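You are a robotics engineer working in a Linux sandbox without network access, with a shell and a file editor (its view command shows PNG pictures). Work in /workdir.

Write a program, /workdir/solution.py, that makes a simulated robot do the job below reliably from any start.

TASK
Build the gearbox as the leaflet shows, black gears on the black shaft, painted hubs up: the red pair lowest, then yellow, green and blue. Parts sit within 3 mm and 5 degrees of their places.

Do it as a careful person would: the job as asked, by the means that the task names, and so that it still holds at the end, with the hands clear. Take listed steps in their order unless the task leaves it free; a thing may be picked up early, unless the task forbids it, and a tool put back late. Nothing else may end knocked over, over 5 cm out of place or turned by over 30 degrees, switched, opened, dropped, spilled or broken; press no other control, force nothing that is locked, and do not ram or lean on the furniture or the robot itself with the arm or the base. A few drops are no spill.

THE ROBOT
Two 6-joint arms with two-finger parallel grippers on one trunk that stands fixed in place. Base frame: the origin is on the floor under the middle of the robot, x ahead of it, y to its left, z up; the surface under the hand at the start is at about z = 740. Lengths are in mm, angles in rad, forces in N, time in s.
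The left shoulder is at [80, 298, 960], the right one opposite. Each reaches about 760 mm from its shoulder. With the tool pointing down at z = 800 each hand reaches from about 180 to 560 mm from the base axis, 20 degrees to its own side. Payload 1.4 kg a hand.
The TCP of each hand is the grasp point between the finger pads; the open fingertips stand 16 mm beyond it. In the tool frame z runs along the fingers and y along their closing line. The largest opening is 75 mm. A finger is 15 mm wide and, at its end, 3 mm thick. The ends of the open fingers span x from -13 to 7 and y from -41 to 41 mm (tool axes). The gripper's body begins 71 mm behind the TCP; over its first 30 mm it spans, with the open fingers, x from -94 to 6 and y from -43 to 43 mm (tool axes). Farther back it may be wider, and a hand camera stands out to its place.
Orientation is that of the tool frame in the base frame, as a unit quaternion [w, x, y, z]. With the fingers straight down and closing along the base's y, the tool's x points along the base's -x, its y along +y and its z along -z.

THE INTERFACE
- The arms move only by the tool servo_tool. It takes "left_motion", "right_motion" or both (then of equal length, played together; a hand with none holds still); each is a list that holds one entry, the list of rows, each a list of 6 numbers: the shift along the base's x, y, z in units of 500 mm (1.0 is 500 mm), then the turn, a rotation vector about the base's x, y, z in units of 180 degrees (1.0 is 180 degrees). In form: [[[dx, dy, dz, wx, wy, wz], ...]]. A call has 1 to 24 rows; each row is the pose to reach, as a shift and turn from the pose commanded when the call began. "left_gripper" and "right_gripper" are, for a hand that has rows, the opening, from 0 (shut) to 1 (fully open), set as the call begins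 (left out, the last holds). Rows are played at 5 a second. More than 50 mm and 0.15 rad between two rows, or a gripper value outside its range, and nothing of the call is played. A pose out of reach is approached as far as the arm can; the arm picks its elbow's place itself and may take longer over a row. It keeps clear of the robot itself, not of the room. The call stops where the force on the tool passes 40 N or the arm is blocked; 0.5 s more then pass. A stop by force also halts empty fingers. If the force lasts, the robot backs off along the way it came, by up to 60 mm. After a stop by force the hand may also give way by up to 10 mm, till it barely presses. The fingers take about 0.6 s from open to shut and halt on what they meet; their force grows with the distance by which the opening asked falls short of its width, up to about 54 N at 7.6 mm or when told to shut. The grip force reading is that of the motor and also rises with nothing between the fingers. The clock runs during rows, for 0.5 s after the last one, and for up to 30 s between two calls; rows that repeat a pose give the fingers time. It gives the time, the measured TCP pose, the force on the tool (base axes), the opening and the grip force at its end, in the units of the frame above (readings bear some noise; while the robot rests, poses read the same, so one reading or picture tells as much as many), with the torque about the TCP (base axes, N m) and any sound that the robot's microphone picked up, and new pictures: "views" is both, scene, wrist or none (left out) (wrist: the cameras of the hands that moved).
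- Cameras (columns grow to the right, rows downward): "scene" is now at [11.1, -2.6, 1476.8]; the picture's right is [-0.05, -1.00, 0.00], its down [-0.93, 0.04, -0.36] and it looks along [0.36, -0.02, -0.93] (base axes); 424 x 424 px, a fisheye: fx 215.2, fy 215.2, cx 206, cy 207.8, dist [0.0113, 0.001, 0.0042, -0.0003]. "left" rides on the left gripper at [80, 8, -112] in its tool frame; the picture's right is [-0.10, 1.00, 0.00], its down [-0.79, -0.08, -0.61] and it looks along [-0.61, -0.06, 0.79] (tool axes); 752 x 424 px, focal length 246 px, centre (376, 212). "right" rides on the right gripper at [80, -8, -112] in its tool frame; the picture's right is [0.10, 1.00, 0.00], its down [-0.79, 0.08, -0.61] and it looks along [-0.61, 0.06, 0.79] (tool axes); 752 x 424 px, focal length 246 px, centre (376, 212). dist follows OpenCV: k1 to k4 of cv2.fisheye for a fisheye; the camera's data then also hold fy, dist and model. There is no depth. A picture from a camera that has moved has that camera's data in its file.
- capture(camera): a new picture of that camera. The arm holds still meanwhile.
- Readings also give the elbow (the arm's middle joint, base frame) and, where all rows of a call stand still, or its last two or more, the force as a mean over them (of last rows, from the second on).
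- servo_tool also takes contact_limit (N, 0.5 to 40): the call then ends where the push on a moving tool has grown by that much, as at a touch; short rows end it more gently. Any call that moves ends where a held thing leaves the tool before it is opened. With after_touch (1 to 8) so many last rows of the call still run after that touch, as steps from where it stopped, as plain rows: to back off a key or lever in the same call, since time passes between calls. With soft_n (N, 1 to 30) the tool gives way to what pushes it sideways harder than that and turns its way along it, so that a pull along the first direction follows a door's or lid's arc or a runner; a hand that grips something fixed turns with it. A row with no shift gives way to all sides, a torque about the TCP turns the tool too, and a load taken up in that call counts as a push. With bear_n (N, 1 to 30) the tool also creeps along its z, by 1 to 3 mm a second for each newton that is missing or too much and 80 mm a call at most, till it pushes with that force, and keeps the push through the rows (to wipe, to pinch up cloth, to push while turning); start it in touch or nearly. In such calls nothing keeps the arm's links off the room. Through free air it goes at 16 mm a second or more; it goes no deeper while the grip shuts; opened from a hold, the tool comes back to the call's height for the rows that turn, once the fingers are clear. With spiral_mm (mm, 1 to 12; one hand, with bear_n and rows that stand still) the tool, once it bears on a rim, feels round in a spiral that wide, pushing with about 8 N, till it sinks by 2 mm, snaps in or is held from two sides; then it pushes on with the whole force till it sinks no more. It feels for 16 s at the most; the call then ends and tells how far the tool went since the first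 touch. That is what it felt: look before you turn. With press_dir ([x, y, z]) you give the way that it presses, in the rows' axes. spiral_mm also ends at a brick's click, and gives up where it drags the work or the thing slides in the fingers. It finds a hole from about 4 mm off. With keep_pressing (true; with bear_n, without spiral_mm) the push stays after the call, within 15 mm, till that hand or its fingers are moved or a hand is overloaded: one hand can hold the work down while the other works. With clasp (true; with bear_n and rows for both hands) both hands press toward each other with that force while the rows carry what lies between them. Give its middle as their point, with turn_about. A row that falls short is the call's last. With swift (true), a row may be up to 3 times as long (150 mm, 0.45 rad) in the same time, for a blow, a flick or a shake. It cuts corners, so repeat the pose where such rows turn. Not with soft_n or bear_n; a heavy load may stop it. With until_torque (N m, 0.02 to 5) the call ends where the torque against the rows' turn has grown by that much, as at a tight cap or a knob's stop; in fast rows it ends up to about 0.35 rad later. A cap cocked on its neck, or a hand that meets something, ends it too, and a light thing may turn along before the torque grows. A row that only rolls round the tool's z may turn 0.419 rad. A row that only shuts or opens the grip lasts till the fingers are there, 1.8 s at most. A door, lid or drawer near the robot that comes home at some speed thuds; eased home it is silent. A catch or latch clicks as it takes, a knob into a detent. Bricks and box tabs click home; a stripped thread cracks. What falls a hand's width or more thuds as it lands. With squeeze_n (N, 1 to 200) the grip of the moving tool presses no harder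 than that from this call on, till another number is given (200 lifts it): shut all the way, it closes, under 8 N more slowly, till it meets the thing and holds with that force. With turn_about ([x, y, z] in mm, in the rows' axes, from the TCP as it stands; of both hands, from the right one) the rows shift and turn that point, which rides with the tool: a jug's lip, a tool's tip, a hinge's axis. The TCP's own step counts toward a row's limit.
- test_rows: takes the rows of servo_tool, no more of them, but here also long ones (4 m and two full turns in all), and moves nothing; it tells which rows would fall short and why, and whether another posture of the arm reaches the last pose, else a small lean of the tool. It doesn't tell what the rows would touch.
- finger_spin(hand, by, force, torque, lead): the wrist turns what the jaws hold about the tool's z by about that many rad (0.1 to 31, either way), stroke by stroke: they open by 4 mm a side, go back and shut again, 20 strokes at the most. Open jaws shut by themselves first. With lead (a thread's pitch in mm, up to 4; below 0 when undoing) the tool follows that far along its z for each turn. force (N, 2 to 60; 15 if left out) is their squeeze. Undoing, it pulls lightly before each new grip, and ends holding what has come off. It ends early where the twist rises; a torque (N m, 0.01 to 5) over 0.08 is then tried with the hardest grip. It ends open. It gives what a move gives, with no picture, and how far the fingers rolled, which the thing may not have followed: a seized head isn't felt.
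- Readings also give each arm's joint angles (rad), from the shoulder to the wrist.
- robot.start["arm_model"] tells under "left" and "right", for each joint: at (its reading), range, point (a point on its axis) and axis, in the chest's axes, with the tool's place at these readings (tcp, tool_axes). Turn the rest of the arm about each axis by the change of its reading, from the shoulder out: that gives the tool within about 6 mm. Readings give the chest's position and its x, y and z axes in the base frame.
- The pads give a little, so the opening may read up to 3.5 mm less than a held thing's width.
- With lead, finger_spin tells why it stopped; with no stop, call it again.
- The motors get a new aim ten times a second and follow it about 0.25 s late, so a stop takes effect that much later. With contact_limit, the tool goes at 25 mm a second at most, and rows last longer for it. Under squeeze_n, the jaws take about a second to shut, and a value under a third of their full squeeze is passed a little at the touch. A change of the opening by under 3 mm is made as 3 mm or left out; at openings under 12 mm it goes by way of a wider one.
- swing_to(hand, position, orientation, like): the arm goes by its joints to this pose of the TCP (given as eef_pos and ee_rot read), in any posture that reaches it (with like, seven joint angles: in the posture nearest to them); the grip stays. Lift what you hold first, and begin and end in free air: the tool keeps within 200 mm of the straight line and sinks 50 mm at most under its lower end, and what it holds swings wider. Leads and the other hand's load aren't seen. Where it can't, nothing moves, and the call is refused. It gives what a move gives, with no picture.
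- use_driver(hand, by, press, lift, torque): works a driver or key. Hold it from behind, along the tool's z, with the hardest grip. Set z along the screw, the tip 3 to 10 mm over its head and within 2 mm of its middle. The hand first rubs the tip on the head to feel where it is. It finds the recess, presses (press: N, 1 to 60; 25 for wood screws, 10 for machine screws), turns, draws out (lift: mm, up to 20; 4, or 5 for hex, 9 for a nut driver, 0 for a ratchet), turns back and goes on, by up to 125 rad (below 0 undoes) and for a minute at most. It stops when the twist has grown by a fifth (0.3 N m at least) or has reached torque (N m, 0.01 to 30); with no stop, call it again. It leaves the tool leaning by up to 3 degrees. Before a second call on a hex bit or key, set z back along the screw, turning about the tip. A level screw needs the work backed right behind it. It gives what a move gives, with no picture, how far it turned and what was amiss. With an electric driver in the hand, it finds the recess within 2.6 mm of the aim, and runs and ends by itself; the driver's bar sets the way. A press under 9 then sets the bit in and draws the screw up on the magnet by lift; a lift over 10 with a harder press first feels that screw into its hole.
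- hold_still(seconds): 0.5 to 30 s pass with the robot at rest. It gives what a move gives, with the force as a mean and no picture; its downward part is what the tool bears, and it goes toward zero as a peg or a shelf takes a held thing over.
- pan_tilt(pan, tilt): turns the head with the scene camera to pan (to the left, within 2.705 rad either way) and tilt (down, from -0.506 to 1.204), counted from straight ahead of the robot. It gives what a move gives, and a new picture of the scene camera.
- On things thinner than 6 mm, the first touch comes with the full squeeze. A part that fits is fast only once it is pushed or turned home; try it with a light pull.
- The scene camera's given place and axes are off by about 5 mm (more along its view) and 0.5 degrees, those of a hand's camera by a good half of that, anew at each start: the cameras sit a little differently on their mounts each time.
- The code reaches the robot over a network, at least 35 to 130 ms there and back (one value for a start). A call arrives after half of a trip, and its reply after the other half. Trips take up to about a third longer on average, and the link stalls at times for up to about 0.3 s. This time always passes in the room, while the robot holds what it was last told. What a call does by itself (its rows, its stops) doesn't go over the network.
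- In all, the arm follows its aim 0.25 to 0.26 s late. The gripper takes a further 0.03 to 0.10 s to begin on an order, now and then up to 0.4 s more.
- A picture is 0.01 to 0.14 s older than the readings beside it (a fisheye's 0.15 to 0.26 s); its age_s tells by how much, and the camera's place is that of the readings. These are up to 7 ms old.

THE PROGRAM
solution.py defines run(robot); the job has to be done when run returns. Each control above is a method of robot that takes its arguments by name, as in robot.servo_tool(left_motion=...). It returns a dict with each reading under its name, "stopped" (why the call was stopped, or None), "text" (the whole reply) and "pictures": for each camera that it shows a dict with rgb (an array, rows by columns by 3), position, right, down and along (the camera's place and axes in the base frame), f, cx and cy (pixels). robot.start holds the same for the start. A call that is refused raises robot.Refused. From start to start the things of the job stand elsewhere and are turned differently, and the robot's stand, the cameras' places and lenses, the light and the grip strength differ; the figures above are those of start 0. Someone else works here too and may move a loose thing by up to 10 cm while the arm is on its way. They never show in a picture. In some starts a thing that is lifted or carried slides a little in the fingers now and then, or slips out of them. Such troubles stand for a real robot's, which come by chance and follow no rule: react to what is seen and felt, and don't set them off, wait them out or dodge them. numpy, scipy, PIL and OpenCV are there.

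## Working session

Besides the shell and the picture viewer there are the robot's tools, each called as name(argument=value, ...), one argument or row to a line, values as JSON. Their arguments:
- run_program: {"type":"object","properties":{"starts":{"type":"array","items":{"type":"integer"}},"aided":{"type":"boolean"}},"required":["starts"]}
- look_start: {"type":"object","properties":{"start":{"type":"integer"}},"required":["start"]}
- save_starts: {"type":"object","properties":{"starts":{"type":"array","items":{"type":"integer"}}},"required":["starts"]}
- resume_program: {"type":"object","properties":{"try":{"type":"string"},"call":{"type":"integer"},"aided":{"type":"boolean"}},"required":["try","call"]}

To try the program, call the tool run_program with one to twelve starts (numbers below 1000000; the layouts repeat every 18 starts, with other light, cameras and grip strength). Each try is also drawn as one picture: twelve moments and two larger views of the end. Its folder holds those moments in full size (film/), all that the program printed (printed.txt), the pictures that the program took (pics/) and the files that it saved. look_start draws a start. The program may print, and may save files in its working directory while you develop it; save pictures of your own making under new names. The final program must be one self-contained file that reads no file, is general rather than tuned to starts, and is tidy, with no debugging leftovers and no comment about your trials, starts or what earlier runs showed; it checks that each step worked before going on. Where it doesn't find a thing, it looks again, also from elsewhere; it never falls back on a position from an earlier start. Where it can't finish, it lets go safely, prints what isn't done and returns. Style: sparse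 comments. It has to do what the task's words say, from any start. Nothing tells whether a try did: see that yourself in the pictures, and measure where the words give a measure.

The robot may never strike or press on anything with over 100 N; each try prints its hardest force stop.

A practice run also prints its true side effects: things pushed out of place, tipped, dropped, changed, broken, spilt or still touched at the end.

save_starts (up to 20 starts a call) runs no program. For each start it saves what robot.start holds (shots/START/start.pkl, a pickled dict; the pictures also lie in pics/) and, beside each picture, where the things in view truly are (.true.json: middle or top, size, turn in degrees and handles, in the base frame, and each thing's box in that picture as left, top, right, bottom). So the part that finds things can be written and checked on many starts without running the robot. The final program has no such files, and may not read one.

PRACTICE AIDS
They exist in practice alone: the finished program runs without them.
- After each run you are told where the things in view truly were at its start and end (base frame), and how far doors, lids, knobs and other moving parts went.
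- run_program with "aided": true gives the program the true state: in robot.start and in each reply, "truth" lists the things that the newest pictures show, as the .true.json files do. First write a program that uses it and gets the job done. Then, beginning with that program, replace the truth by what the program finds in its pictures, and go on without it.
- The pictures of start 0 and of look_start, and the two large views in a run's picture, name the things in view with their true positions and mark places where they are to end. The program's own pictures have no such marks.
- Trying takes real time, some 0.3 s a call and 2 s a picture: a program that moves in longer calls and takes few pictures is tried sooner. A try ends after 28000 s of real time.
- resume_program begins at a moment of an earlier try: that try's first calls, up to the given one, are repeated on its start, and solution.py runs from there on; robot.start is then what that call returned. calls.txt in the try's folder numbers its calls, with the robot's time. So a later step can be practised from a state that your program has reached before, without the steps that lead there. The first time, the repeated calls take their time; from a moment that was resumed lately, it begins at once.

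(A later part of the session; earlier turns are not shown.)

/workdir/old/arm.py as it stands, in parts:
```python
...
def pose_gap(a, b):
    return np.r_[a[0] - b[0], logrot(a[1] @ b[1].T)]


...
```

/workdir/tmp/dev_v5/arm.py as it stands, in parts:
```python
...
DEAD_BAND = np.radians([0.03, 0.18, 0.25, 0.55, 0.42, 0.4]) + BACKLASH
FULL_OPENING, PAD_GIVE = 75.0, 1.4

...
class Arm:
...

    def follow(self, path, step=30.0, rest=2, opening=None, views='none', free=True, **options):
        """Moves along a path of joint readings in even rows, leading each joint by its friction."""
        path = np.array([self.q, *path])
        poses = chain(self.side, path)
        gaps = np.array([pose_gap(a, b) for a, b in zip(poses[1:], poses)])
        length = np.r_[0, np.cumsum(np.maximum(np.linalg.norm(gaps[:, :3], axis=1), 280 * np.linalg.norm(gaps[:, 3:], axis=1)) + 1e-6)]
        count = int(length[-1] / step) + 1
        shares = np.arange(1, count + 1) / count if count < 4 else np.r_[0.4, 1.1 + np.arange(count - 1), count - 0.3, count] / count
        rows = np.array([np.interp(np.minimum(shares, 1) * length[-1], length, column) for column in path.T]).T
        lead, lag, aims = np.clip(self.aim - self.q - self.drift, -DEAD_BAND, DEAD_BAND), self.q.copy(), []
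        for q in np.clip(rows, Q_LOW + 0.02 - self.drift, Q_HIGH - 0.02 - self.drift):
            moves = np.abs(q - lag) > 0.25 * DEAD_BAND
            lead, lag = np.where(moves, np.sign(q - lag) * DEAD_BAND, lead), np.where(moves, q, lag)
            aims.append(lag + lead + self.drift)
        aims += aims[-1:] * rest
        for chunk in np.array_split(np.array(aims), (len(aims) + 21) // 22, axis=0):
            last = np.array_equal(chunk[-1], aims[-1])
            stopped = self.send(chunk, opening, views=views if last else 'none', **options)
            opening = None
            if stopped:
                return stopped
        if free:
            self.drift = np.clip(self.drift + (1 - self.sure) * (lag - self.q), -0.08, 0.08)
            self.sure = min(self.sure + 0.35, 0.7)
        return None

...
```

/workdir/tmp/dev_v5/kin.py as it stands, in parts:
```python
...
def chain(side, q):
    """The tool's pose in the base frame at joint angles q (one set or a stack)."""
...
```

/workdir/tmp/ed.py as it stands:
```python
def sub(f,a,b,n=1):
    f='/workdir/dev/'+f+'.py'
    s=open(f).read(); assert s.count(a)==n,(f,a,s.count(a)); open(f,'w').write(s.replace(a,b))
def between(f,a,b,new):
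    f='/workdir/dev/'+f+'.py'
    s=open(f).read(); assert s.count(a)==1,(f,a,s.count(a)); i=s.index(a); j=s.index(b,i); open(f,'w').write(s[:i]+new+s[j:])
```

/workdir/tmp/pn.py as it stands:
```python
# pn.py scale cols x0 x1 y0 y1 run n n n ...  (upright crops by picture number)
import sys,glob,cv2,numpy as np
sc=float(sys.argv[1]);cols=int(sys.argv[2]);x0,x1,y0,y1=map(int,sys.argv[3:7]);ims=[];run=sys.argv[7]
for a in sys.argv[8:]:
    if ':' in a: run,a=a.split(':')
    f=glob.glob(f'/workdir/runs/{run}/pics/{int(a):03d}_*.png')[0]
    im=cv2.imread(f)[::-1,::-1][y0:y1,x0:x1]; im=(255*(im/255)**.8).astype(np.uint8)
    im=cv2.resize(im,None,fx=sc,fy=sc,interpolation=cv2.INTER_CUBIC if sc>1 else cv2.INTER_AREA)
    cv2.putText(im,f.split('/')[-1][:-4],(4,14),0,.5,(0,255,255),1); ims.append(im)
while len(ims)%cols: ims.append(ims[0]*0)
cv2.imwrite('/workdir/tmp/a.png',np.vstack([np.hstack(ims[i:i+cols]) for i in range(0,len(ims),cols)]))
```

View /workdir/tmp/b.png

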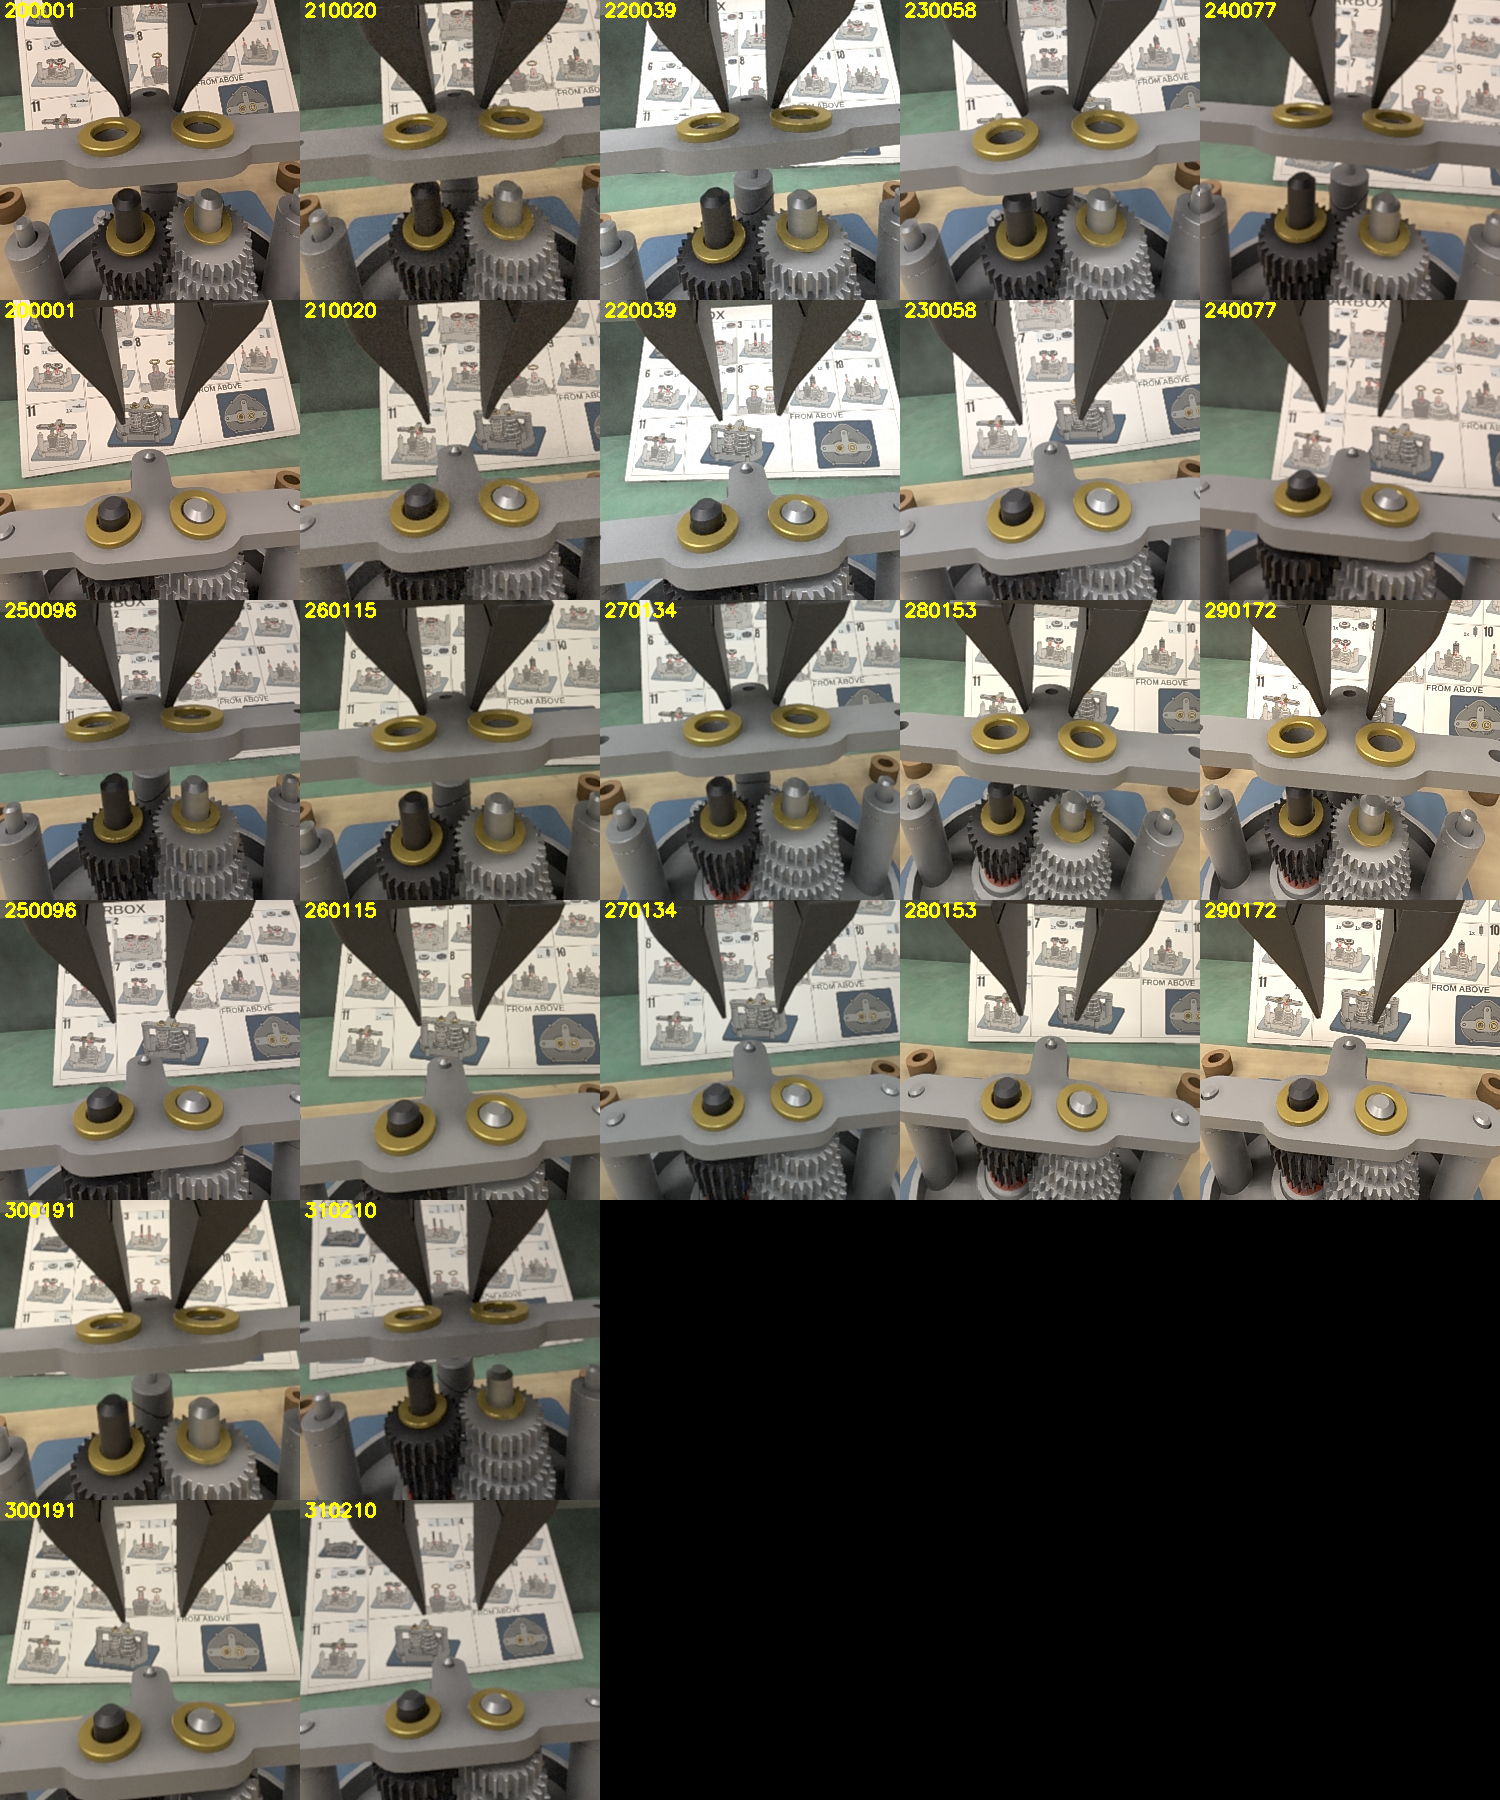

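View /workdir/tmp/a.png

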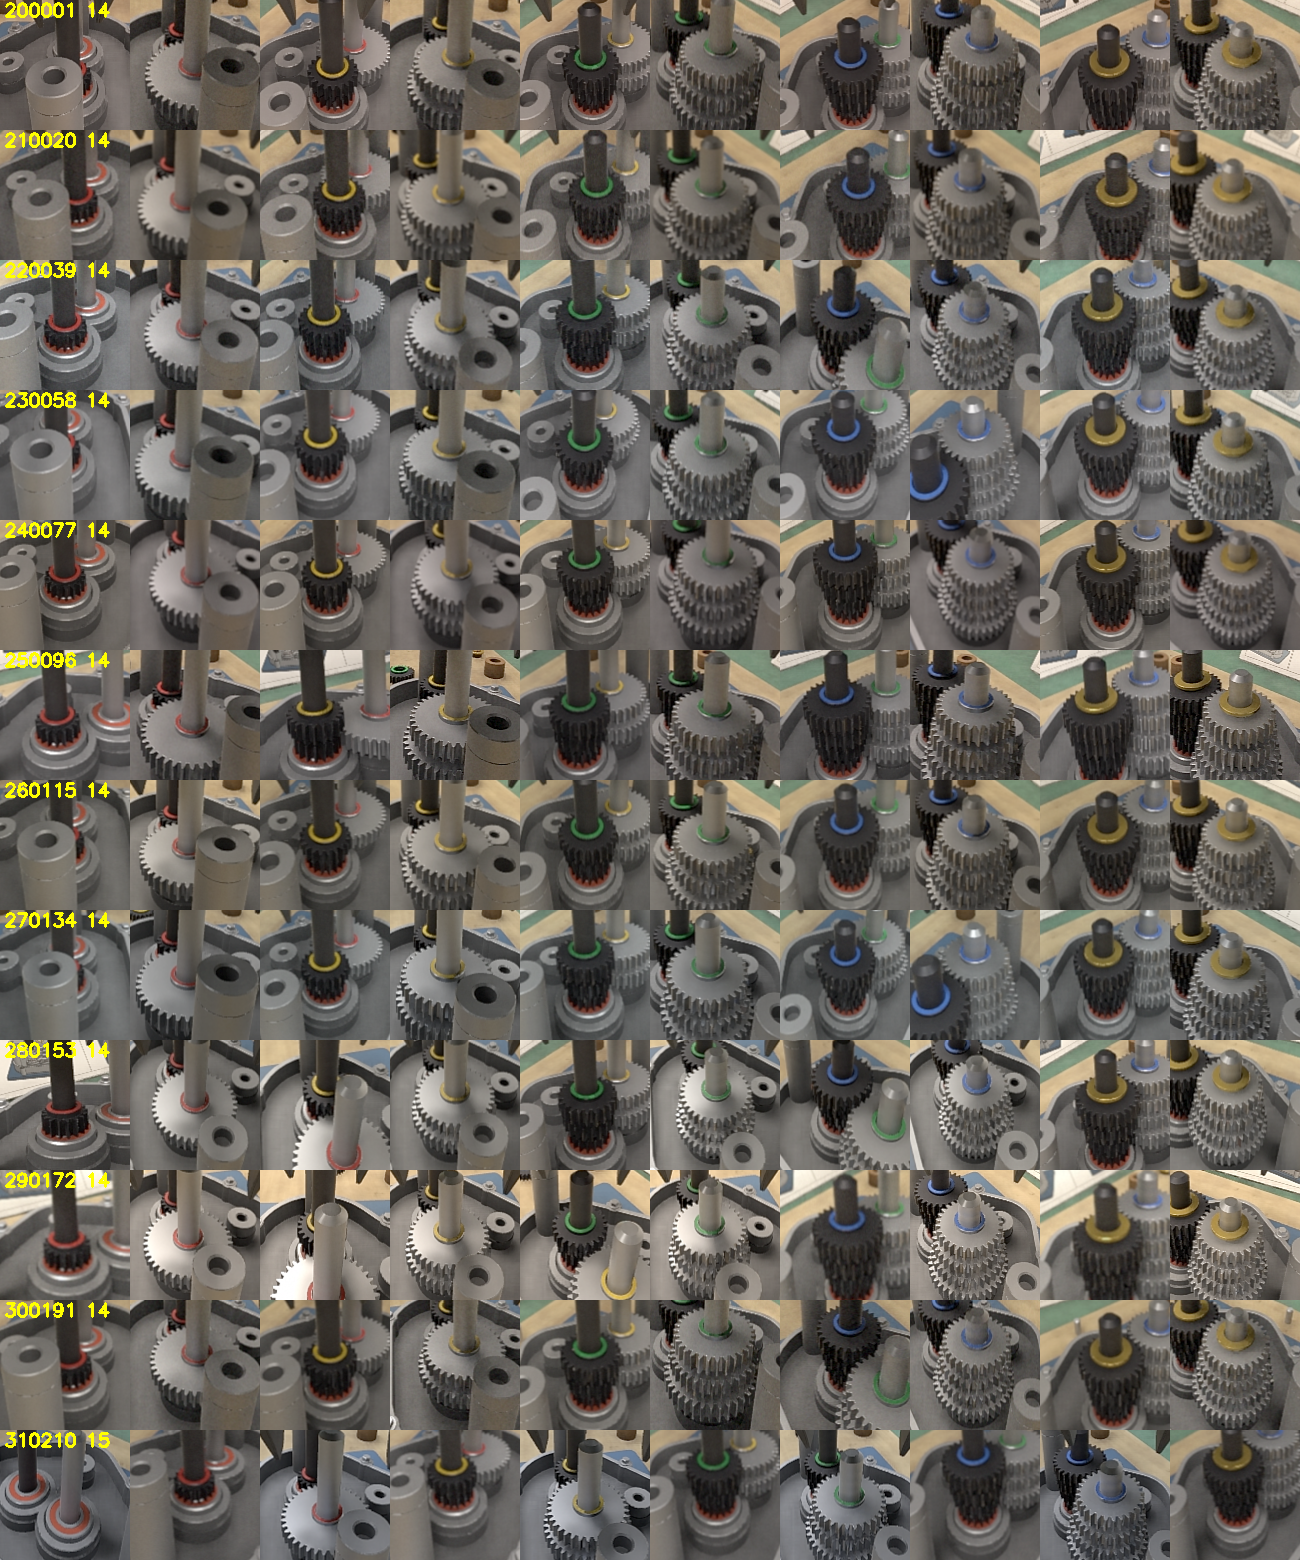

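```bash
cd /workdir/tmp; cat > e3.py <<'E'
from ed import *
sub('arm','''    def follow(self, path,''','''    def spans(self, path):
        """The length of each step of a path of joint readings, or that of its turn at a long lever if this is more."""
        poses = chain(self.side, np.array(path))
        gaps = np.array([pose_gap(a, b) for a, b in zip(poses[1:], poses)])
        return np.maximum(np.linalg.norm(gaps[:, :3], axis=1), 280 * np.linalg.norm(gaps[:, 3:], axis=1))

    def follow(self, path,''')
between('arm',"""        poses = chain(self.side, path)
        gaps = np.array([pose_gap(a, b) for a, b in zip(poses[1:], poses)])
        length""","        count = int(length[-1] / step) + 1","        length = np.r_[0, np.cumsum(self.spans(path) + 1e-6)]\n")
sub('arm',"self.q.copy(), []\n","self.q.copy(), [self.aim]\n")
sub('arm',"        aims += aims[-1:] * rest\n","        aims = [q for a, b, span in zip(aims, aims[1:], self.spans(aims)) for q in np.linspace(a, b, int(span / LONGEST_ROW) + 2)[1:]]\n        aims += aims[-1:] * rest\n")
sub('arm',"FULL_OPENING, PAD_GIVE = 75.0, 1.4","FULL_OPENING, PAD_GIVE, LONGEST_ROW = 75.0, 1.4, 41.0")
E
python3 e3.py; sed -n '/def spans/,/def line/p' ../dev/arm.py; cd ..; ls runs/053_start310210/pics | grep png | head -40 | tr '\n' ' '
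```

```text
    def spans(self, path):
        """The length of each step of a path of joint readings, or that of its turn at a long lever if this is more."""
        poses = chain(self.side, np.array(path))
        gaps = np.array([pose_gap(a, b) for a, b in zip(poses[1:], poses)])
        return np.maximum(np.linalg.norm(gaps[:, :3], axis=1), 280 * np.linalg.norm(gaps[:, 3:], axis=1))

    def follow(self, path, step=30.0, rest=2, opening=None, views='none', free=True, **options):
        """Moves along a path of joint readings in even rows, leading each joint by its friction."""
        path = np.array([self.q, *path])
        length = np.r_[0, np.cumsum(self.spans(path) + 1e-6)]
        count = int(length[-1] / step) + 1
        shares = np.arange(1, count + 1) / count if count < 4 else np.r_[0.4, 1.1 + np.arange(count - 1), count - 0.3, count] / count
        rows = np.array([np.interp(np.minimum(shares, 1) * length[-1], length, column) for column in path.T]).T
        lead, lag, aims = np.clip(self.aim - self.q - self.drift, -DEAD_BAND, DEAD_BAND), self.q.copy(), [self.aim]
        for q in np.clip(rows, Q_LOW + 0.02 - self.drift, Q_HIGH - 0.02 - self.drift):
            moves = np.abs(q - lag) > 0.25 * DEAD_BAND
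            lead, lag = np.where(moves, np.sign(q - lag) * DEAD_BAND, lead), np.where(moves, q, lag)
            aims.append(lag + lead + self.drift)
        aims = [q for a, b, span in zip(aims, aims[1:], self.spans(aims)) for q in np.linspace(a, b, int(span / LONGEST_ROW) + 2)[1:]]
        aims += aims[-1:] * rest
        for chunk in np.array_split(np.array(aims), (len(aims) + 21) // 22, axis=0):
            last = np.array_equal(chunk[-1], aims[-1])
            stopped = self.send(chunk, opening, views=views if last else 'none', **options)
            opening = None
            if stopped:
                return stopped
        if free:
            self.drift = np.clip(self.drift + (1 - self.sure) * (lag - self.q), -0.08, 0.08)
            self.sure = min(self.sure + 0.35, 0.7)
        return None

    def line(self, goal, **options):
000_left.png 000_right.png 000_scene.png 003_scene.png 004_right.png 005_right.png 007_right.png 008_right.png 010_right.png 011_right.png 014_left.png 016_left.png 017_left.png 019_left.png 020_left.png 022_left.png 023_left.png 025_left.png 038_left.png 046_left.png 051_right.png 054_right.png 055_right.png 056_right.png 058_right.png 066_right.png 074_right.png 077_right.png 078_right.png 087_right.png 097_right.png 103_left.png 104_left.png 119_left.png 131_left.png 133_right.png 135_right.png 145_right.png 157_right.png 159_left.png 
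```

```bash
cd /workdir; python3 tmp/pn.py 1.2 4 226 526 150 424 053_start310210 66 74 77 78 87 97 103 104
```

```text
(no output)
```

View /workdir/tmp/a.png

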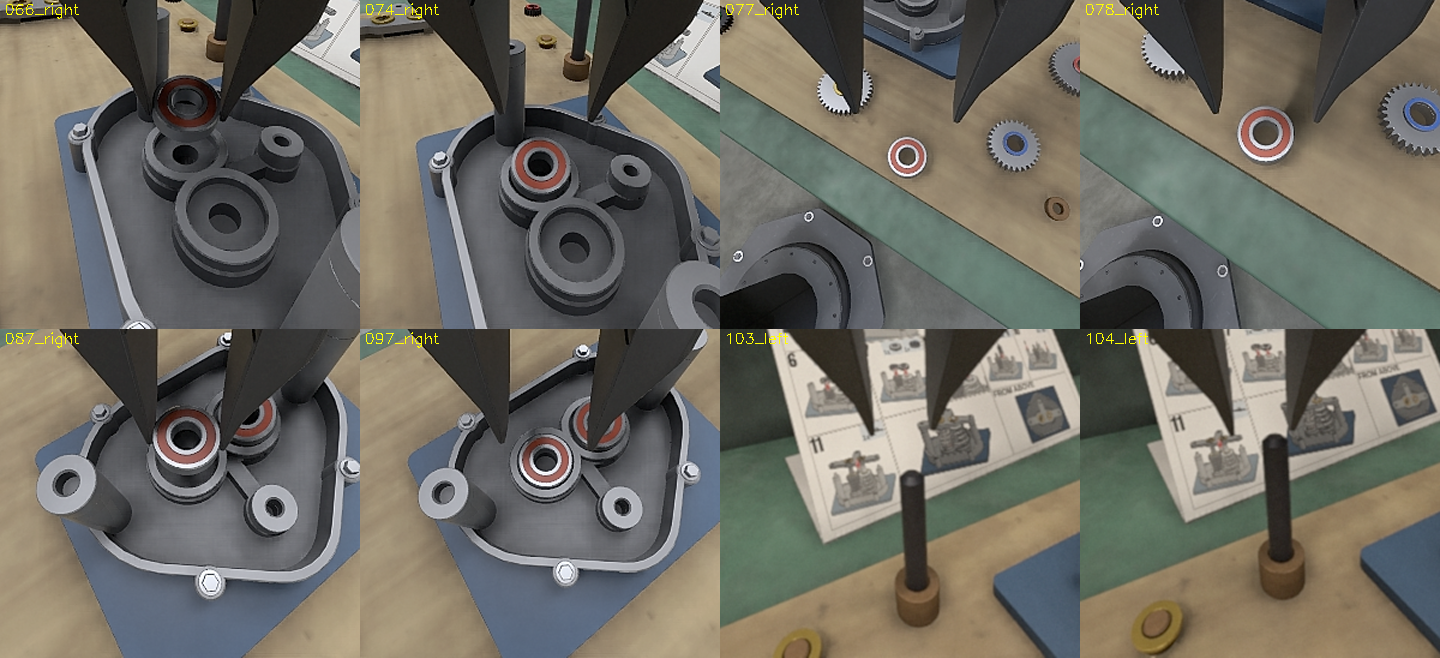

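```bash
cd /workdir; python3 tmp/pn.py 1.3 3 226 526 170 424 053_start310210 25 38 46 54 56 58; sed -n 20,50p runs/053_start310210/calls.txt | tr '\n' ';'
```

```text
20 85.1 s servo_tool;21 85.9 s servo_tool;22 87.3 s servo_tool;23 89.3 s servo_tool;24 91.1 s servo_tool;25 92.9 s servo_tool;26 96.3 s servo_tool;27 99.5 s servo_tool;28 101.1 s servo_tool;29 104.0 s servo_tool;30 106.4 s servo_tool;31 123.2 s servo_tool;32 125.8 s servo_tool;33 127.3 s servo_tool;34 129.5 s servo_tool;35 131.1 s servo_tool;36 134.5 s servo_tool;37 137.7 s servo_tool;38 142.3 s servo_tool;39 143.2 s servo_tool;40 144.9 s servo_tool;41 146.6 s servo_tool;42 151.4 s servo_tool;43 153.2 s servo_tool;44 154.9 s servo_tool;45 157.1 s servo_tool;46 159.1 s servo_tool;47 160.9 s servo_tool;48 162.1 s servo_tool;49 163.1 s servo_tool;50 164.7 s servo_tool;
```

View /workdir/tmp/a.png

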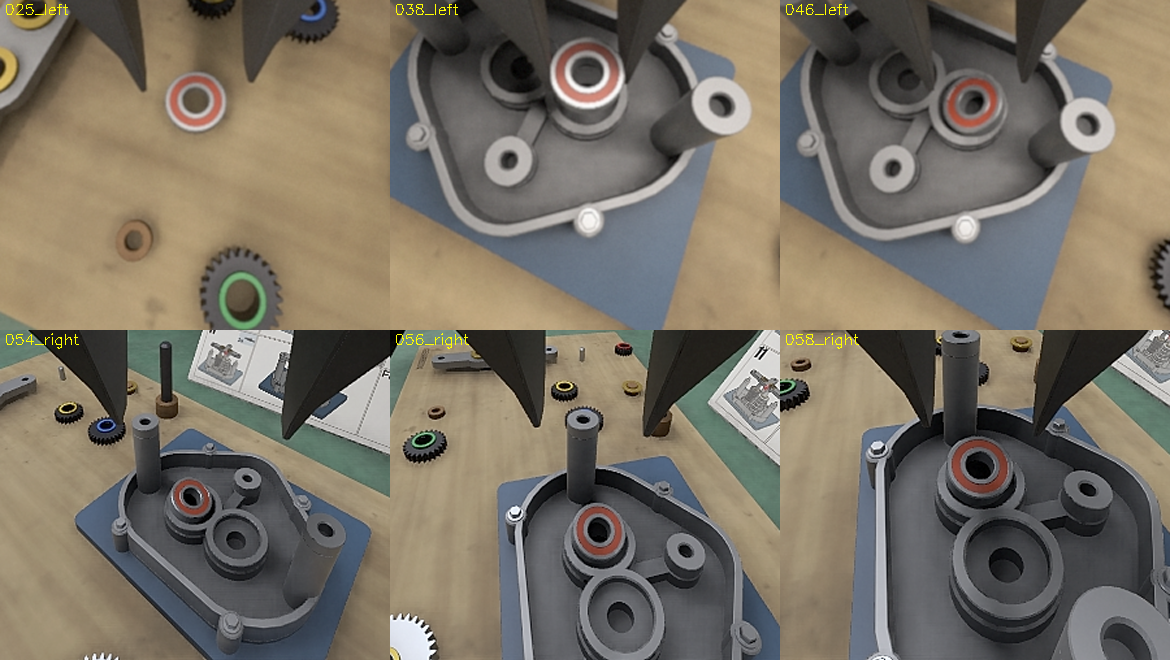

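```bash
cd /workdir; python3 tmp/build.py | tail -1; cp solution.py tmp/final_v6.py; rm -rf tmp/dev_v6; cp -r dev tmp/dev_v6; diff tmp/final_v5.py solution.py | grep -c '^>'; python3 -c "
import random
random.seed(5)
out=[]
for l in (2,6,9,10,13,17,4,1,11,3,16,5):
    s=random.randrange(20000,55000)*18+l; out.append(s)
print(out)"
```

```text
1856 lines; longest 150
10
[661322, 782934, 985257, 394210, 909283, 653795, 421168, 545023, 493553, 798573, 913336, 650867]
```

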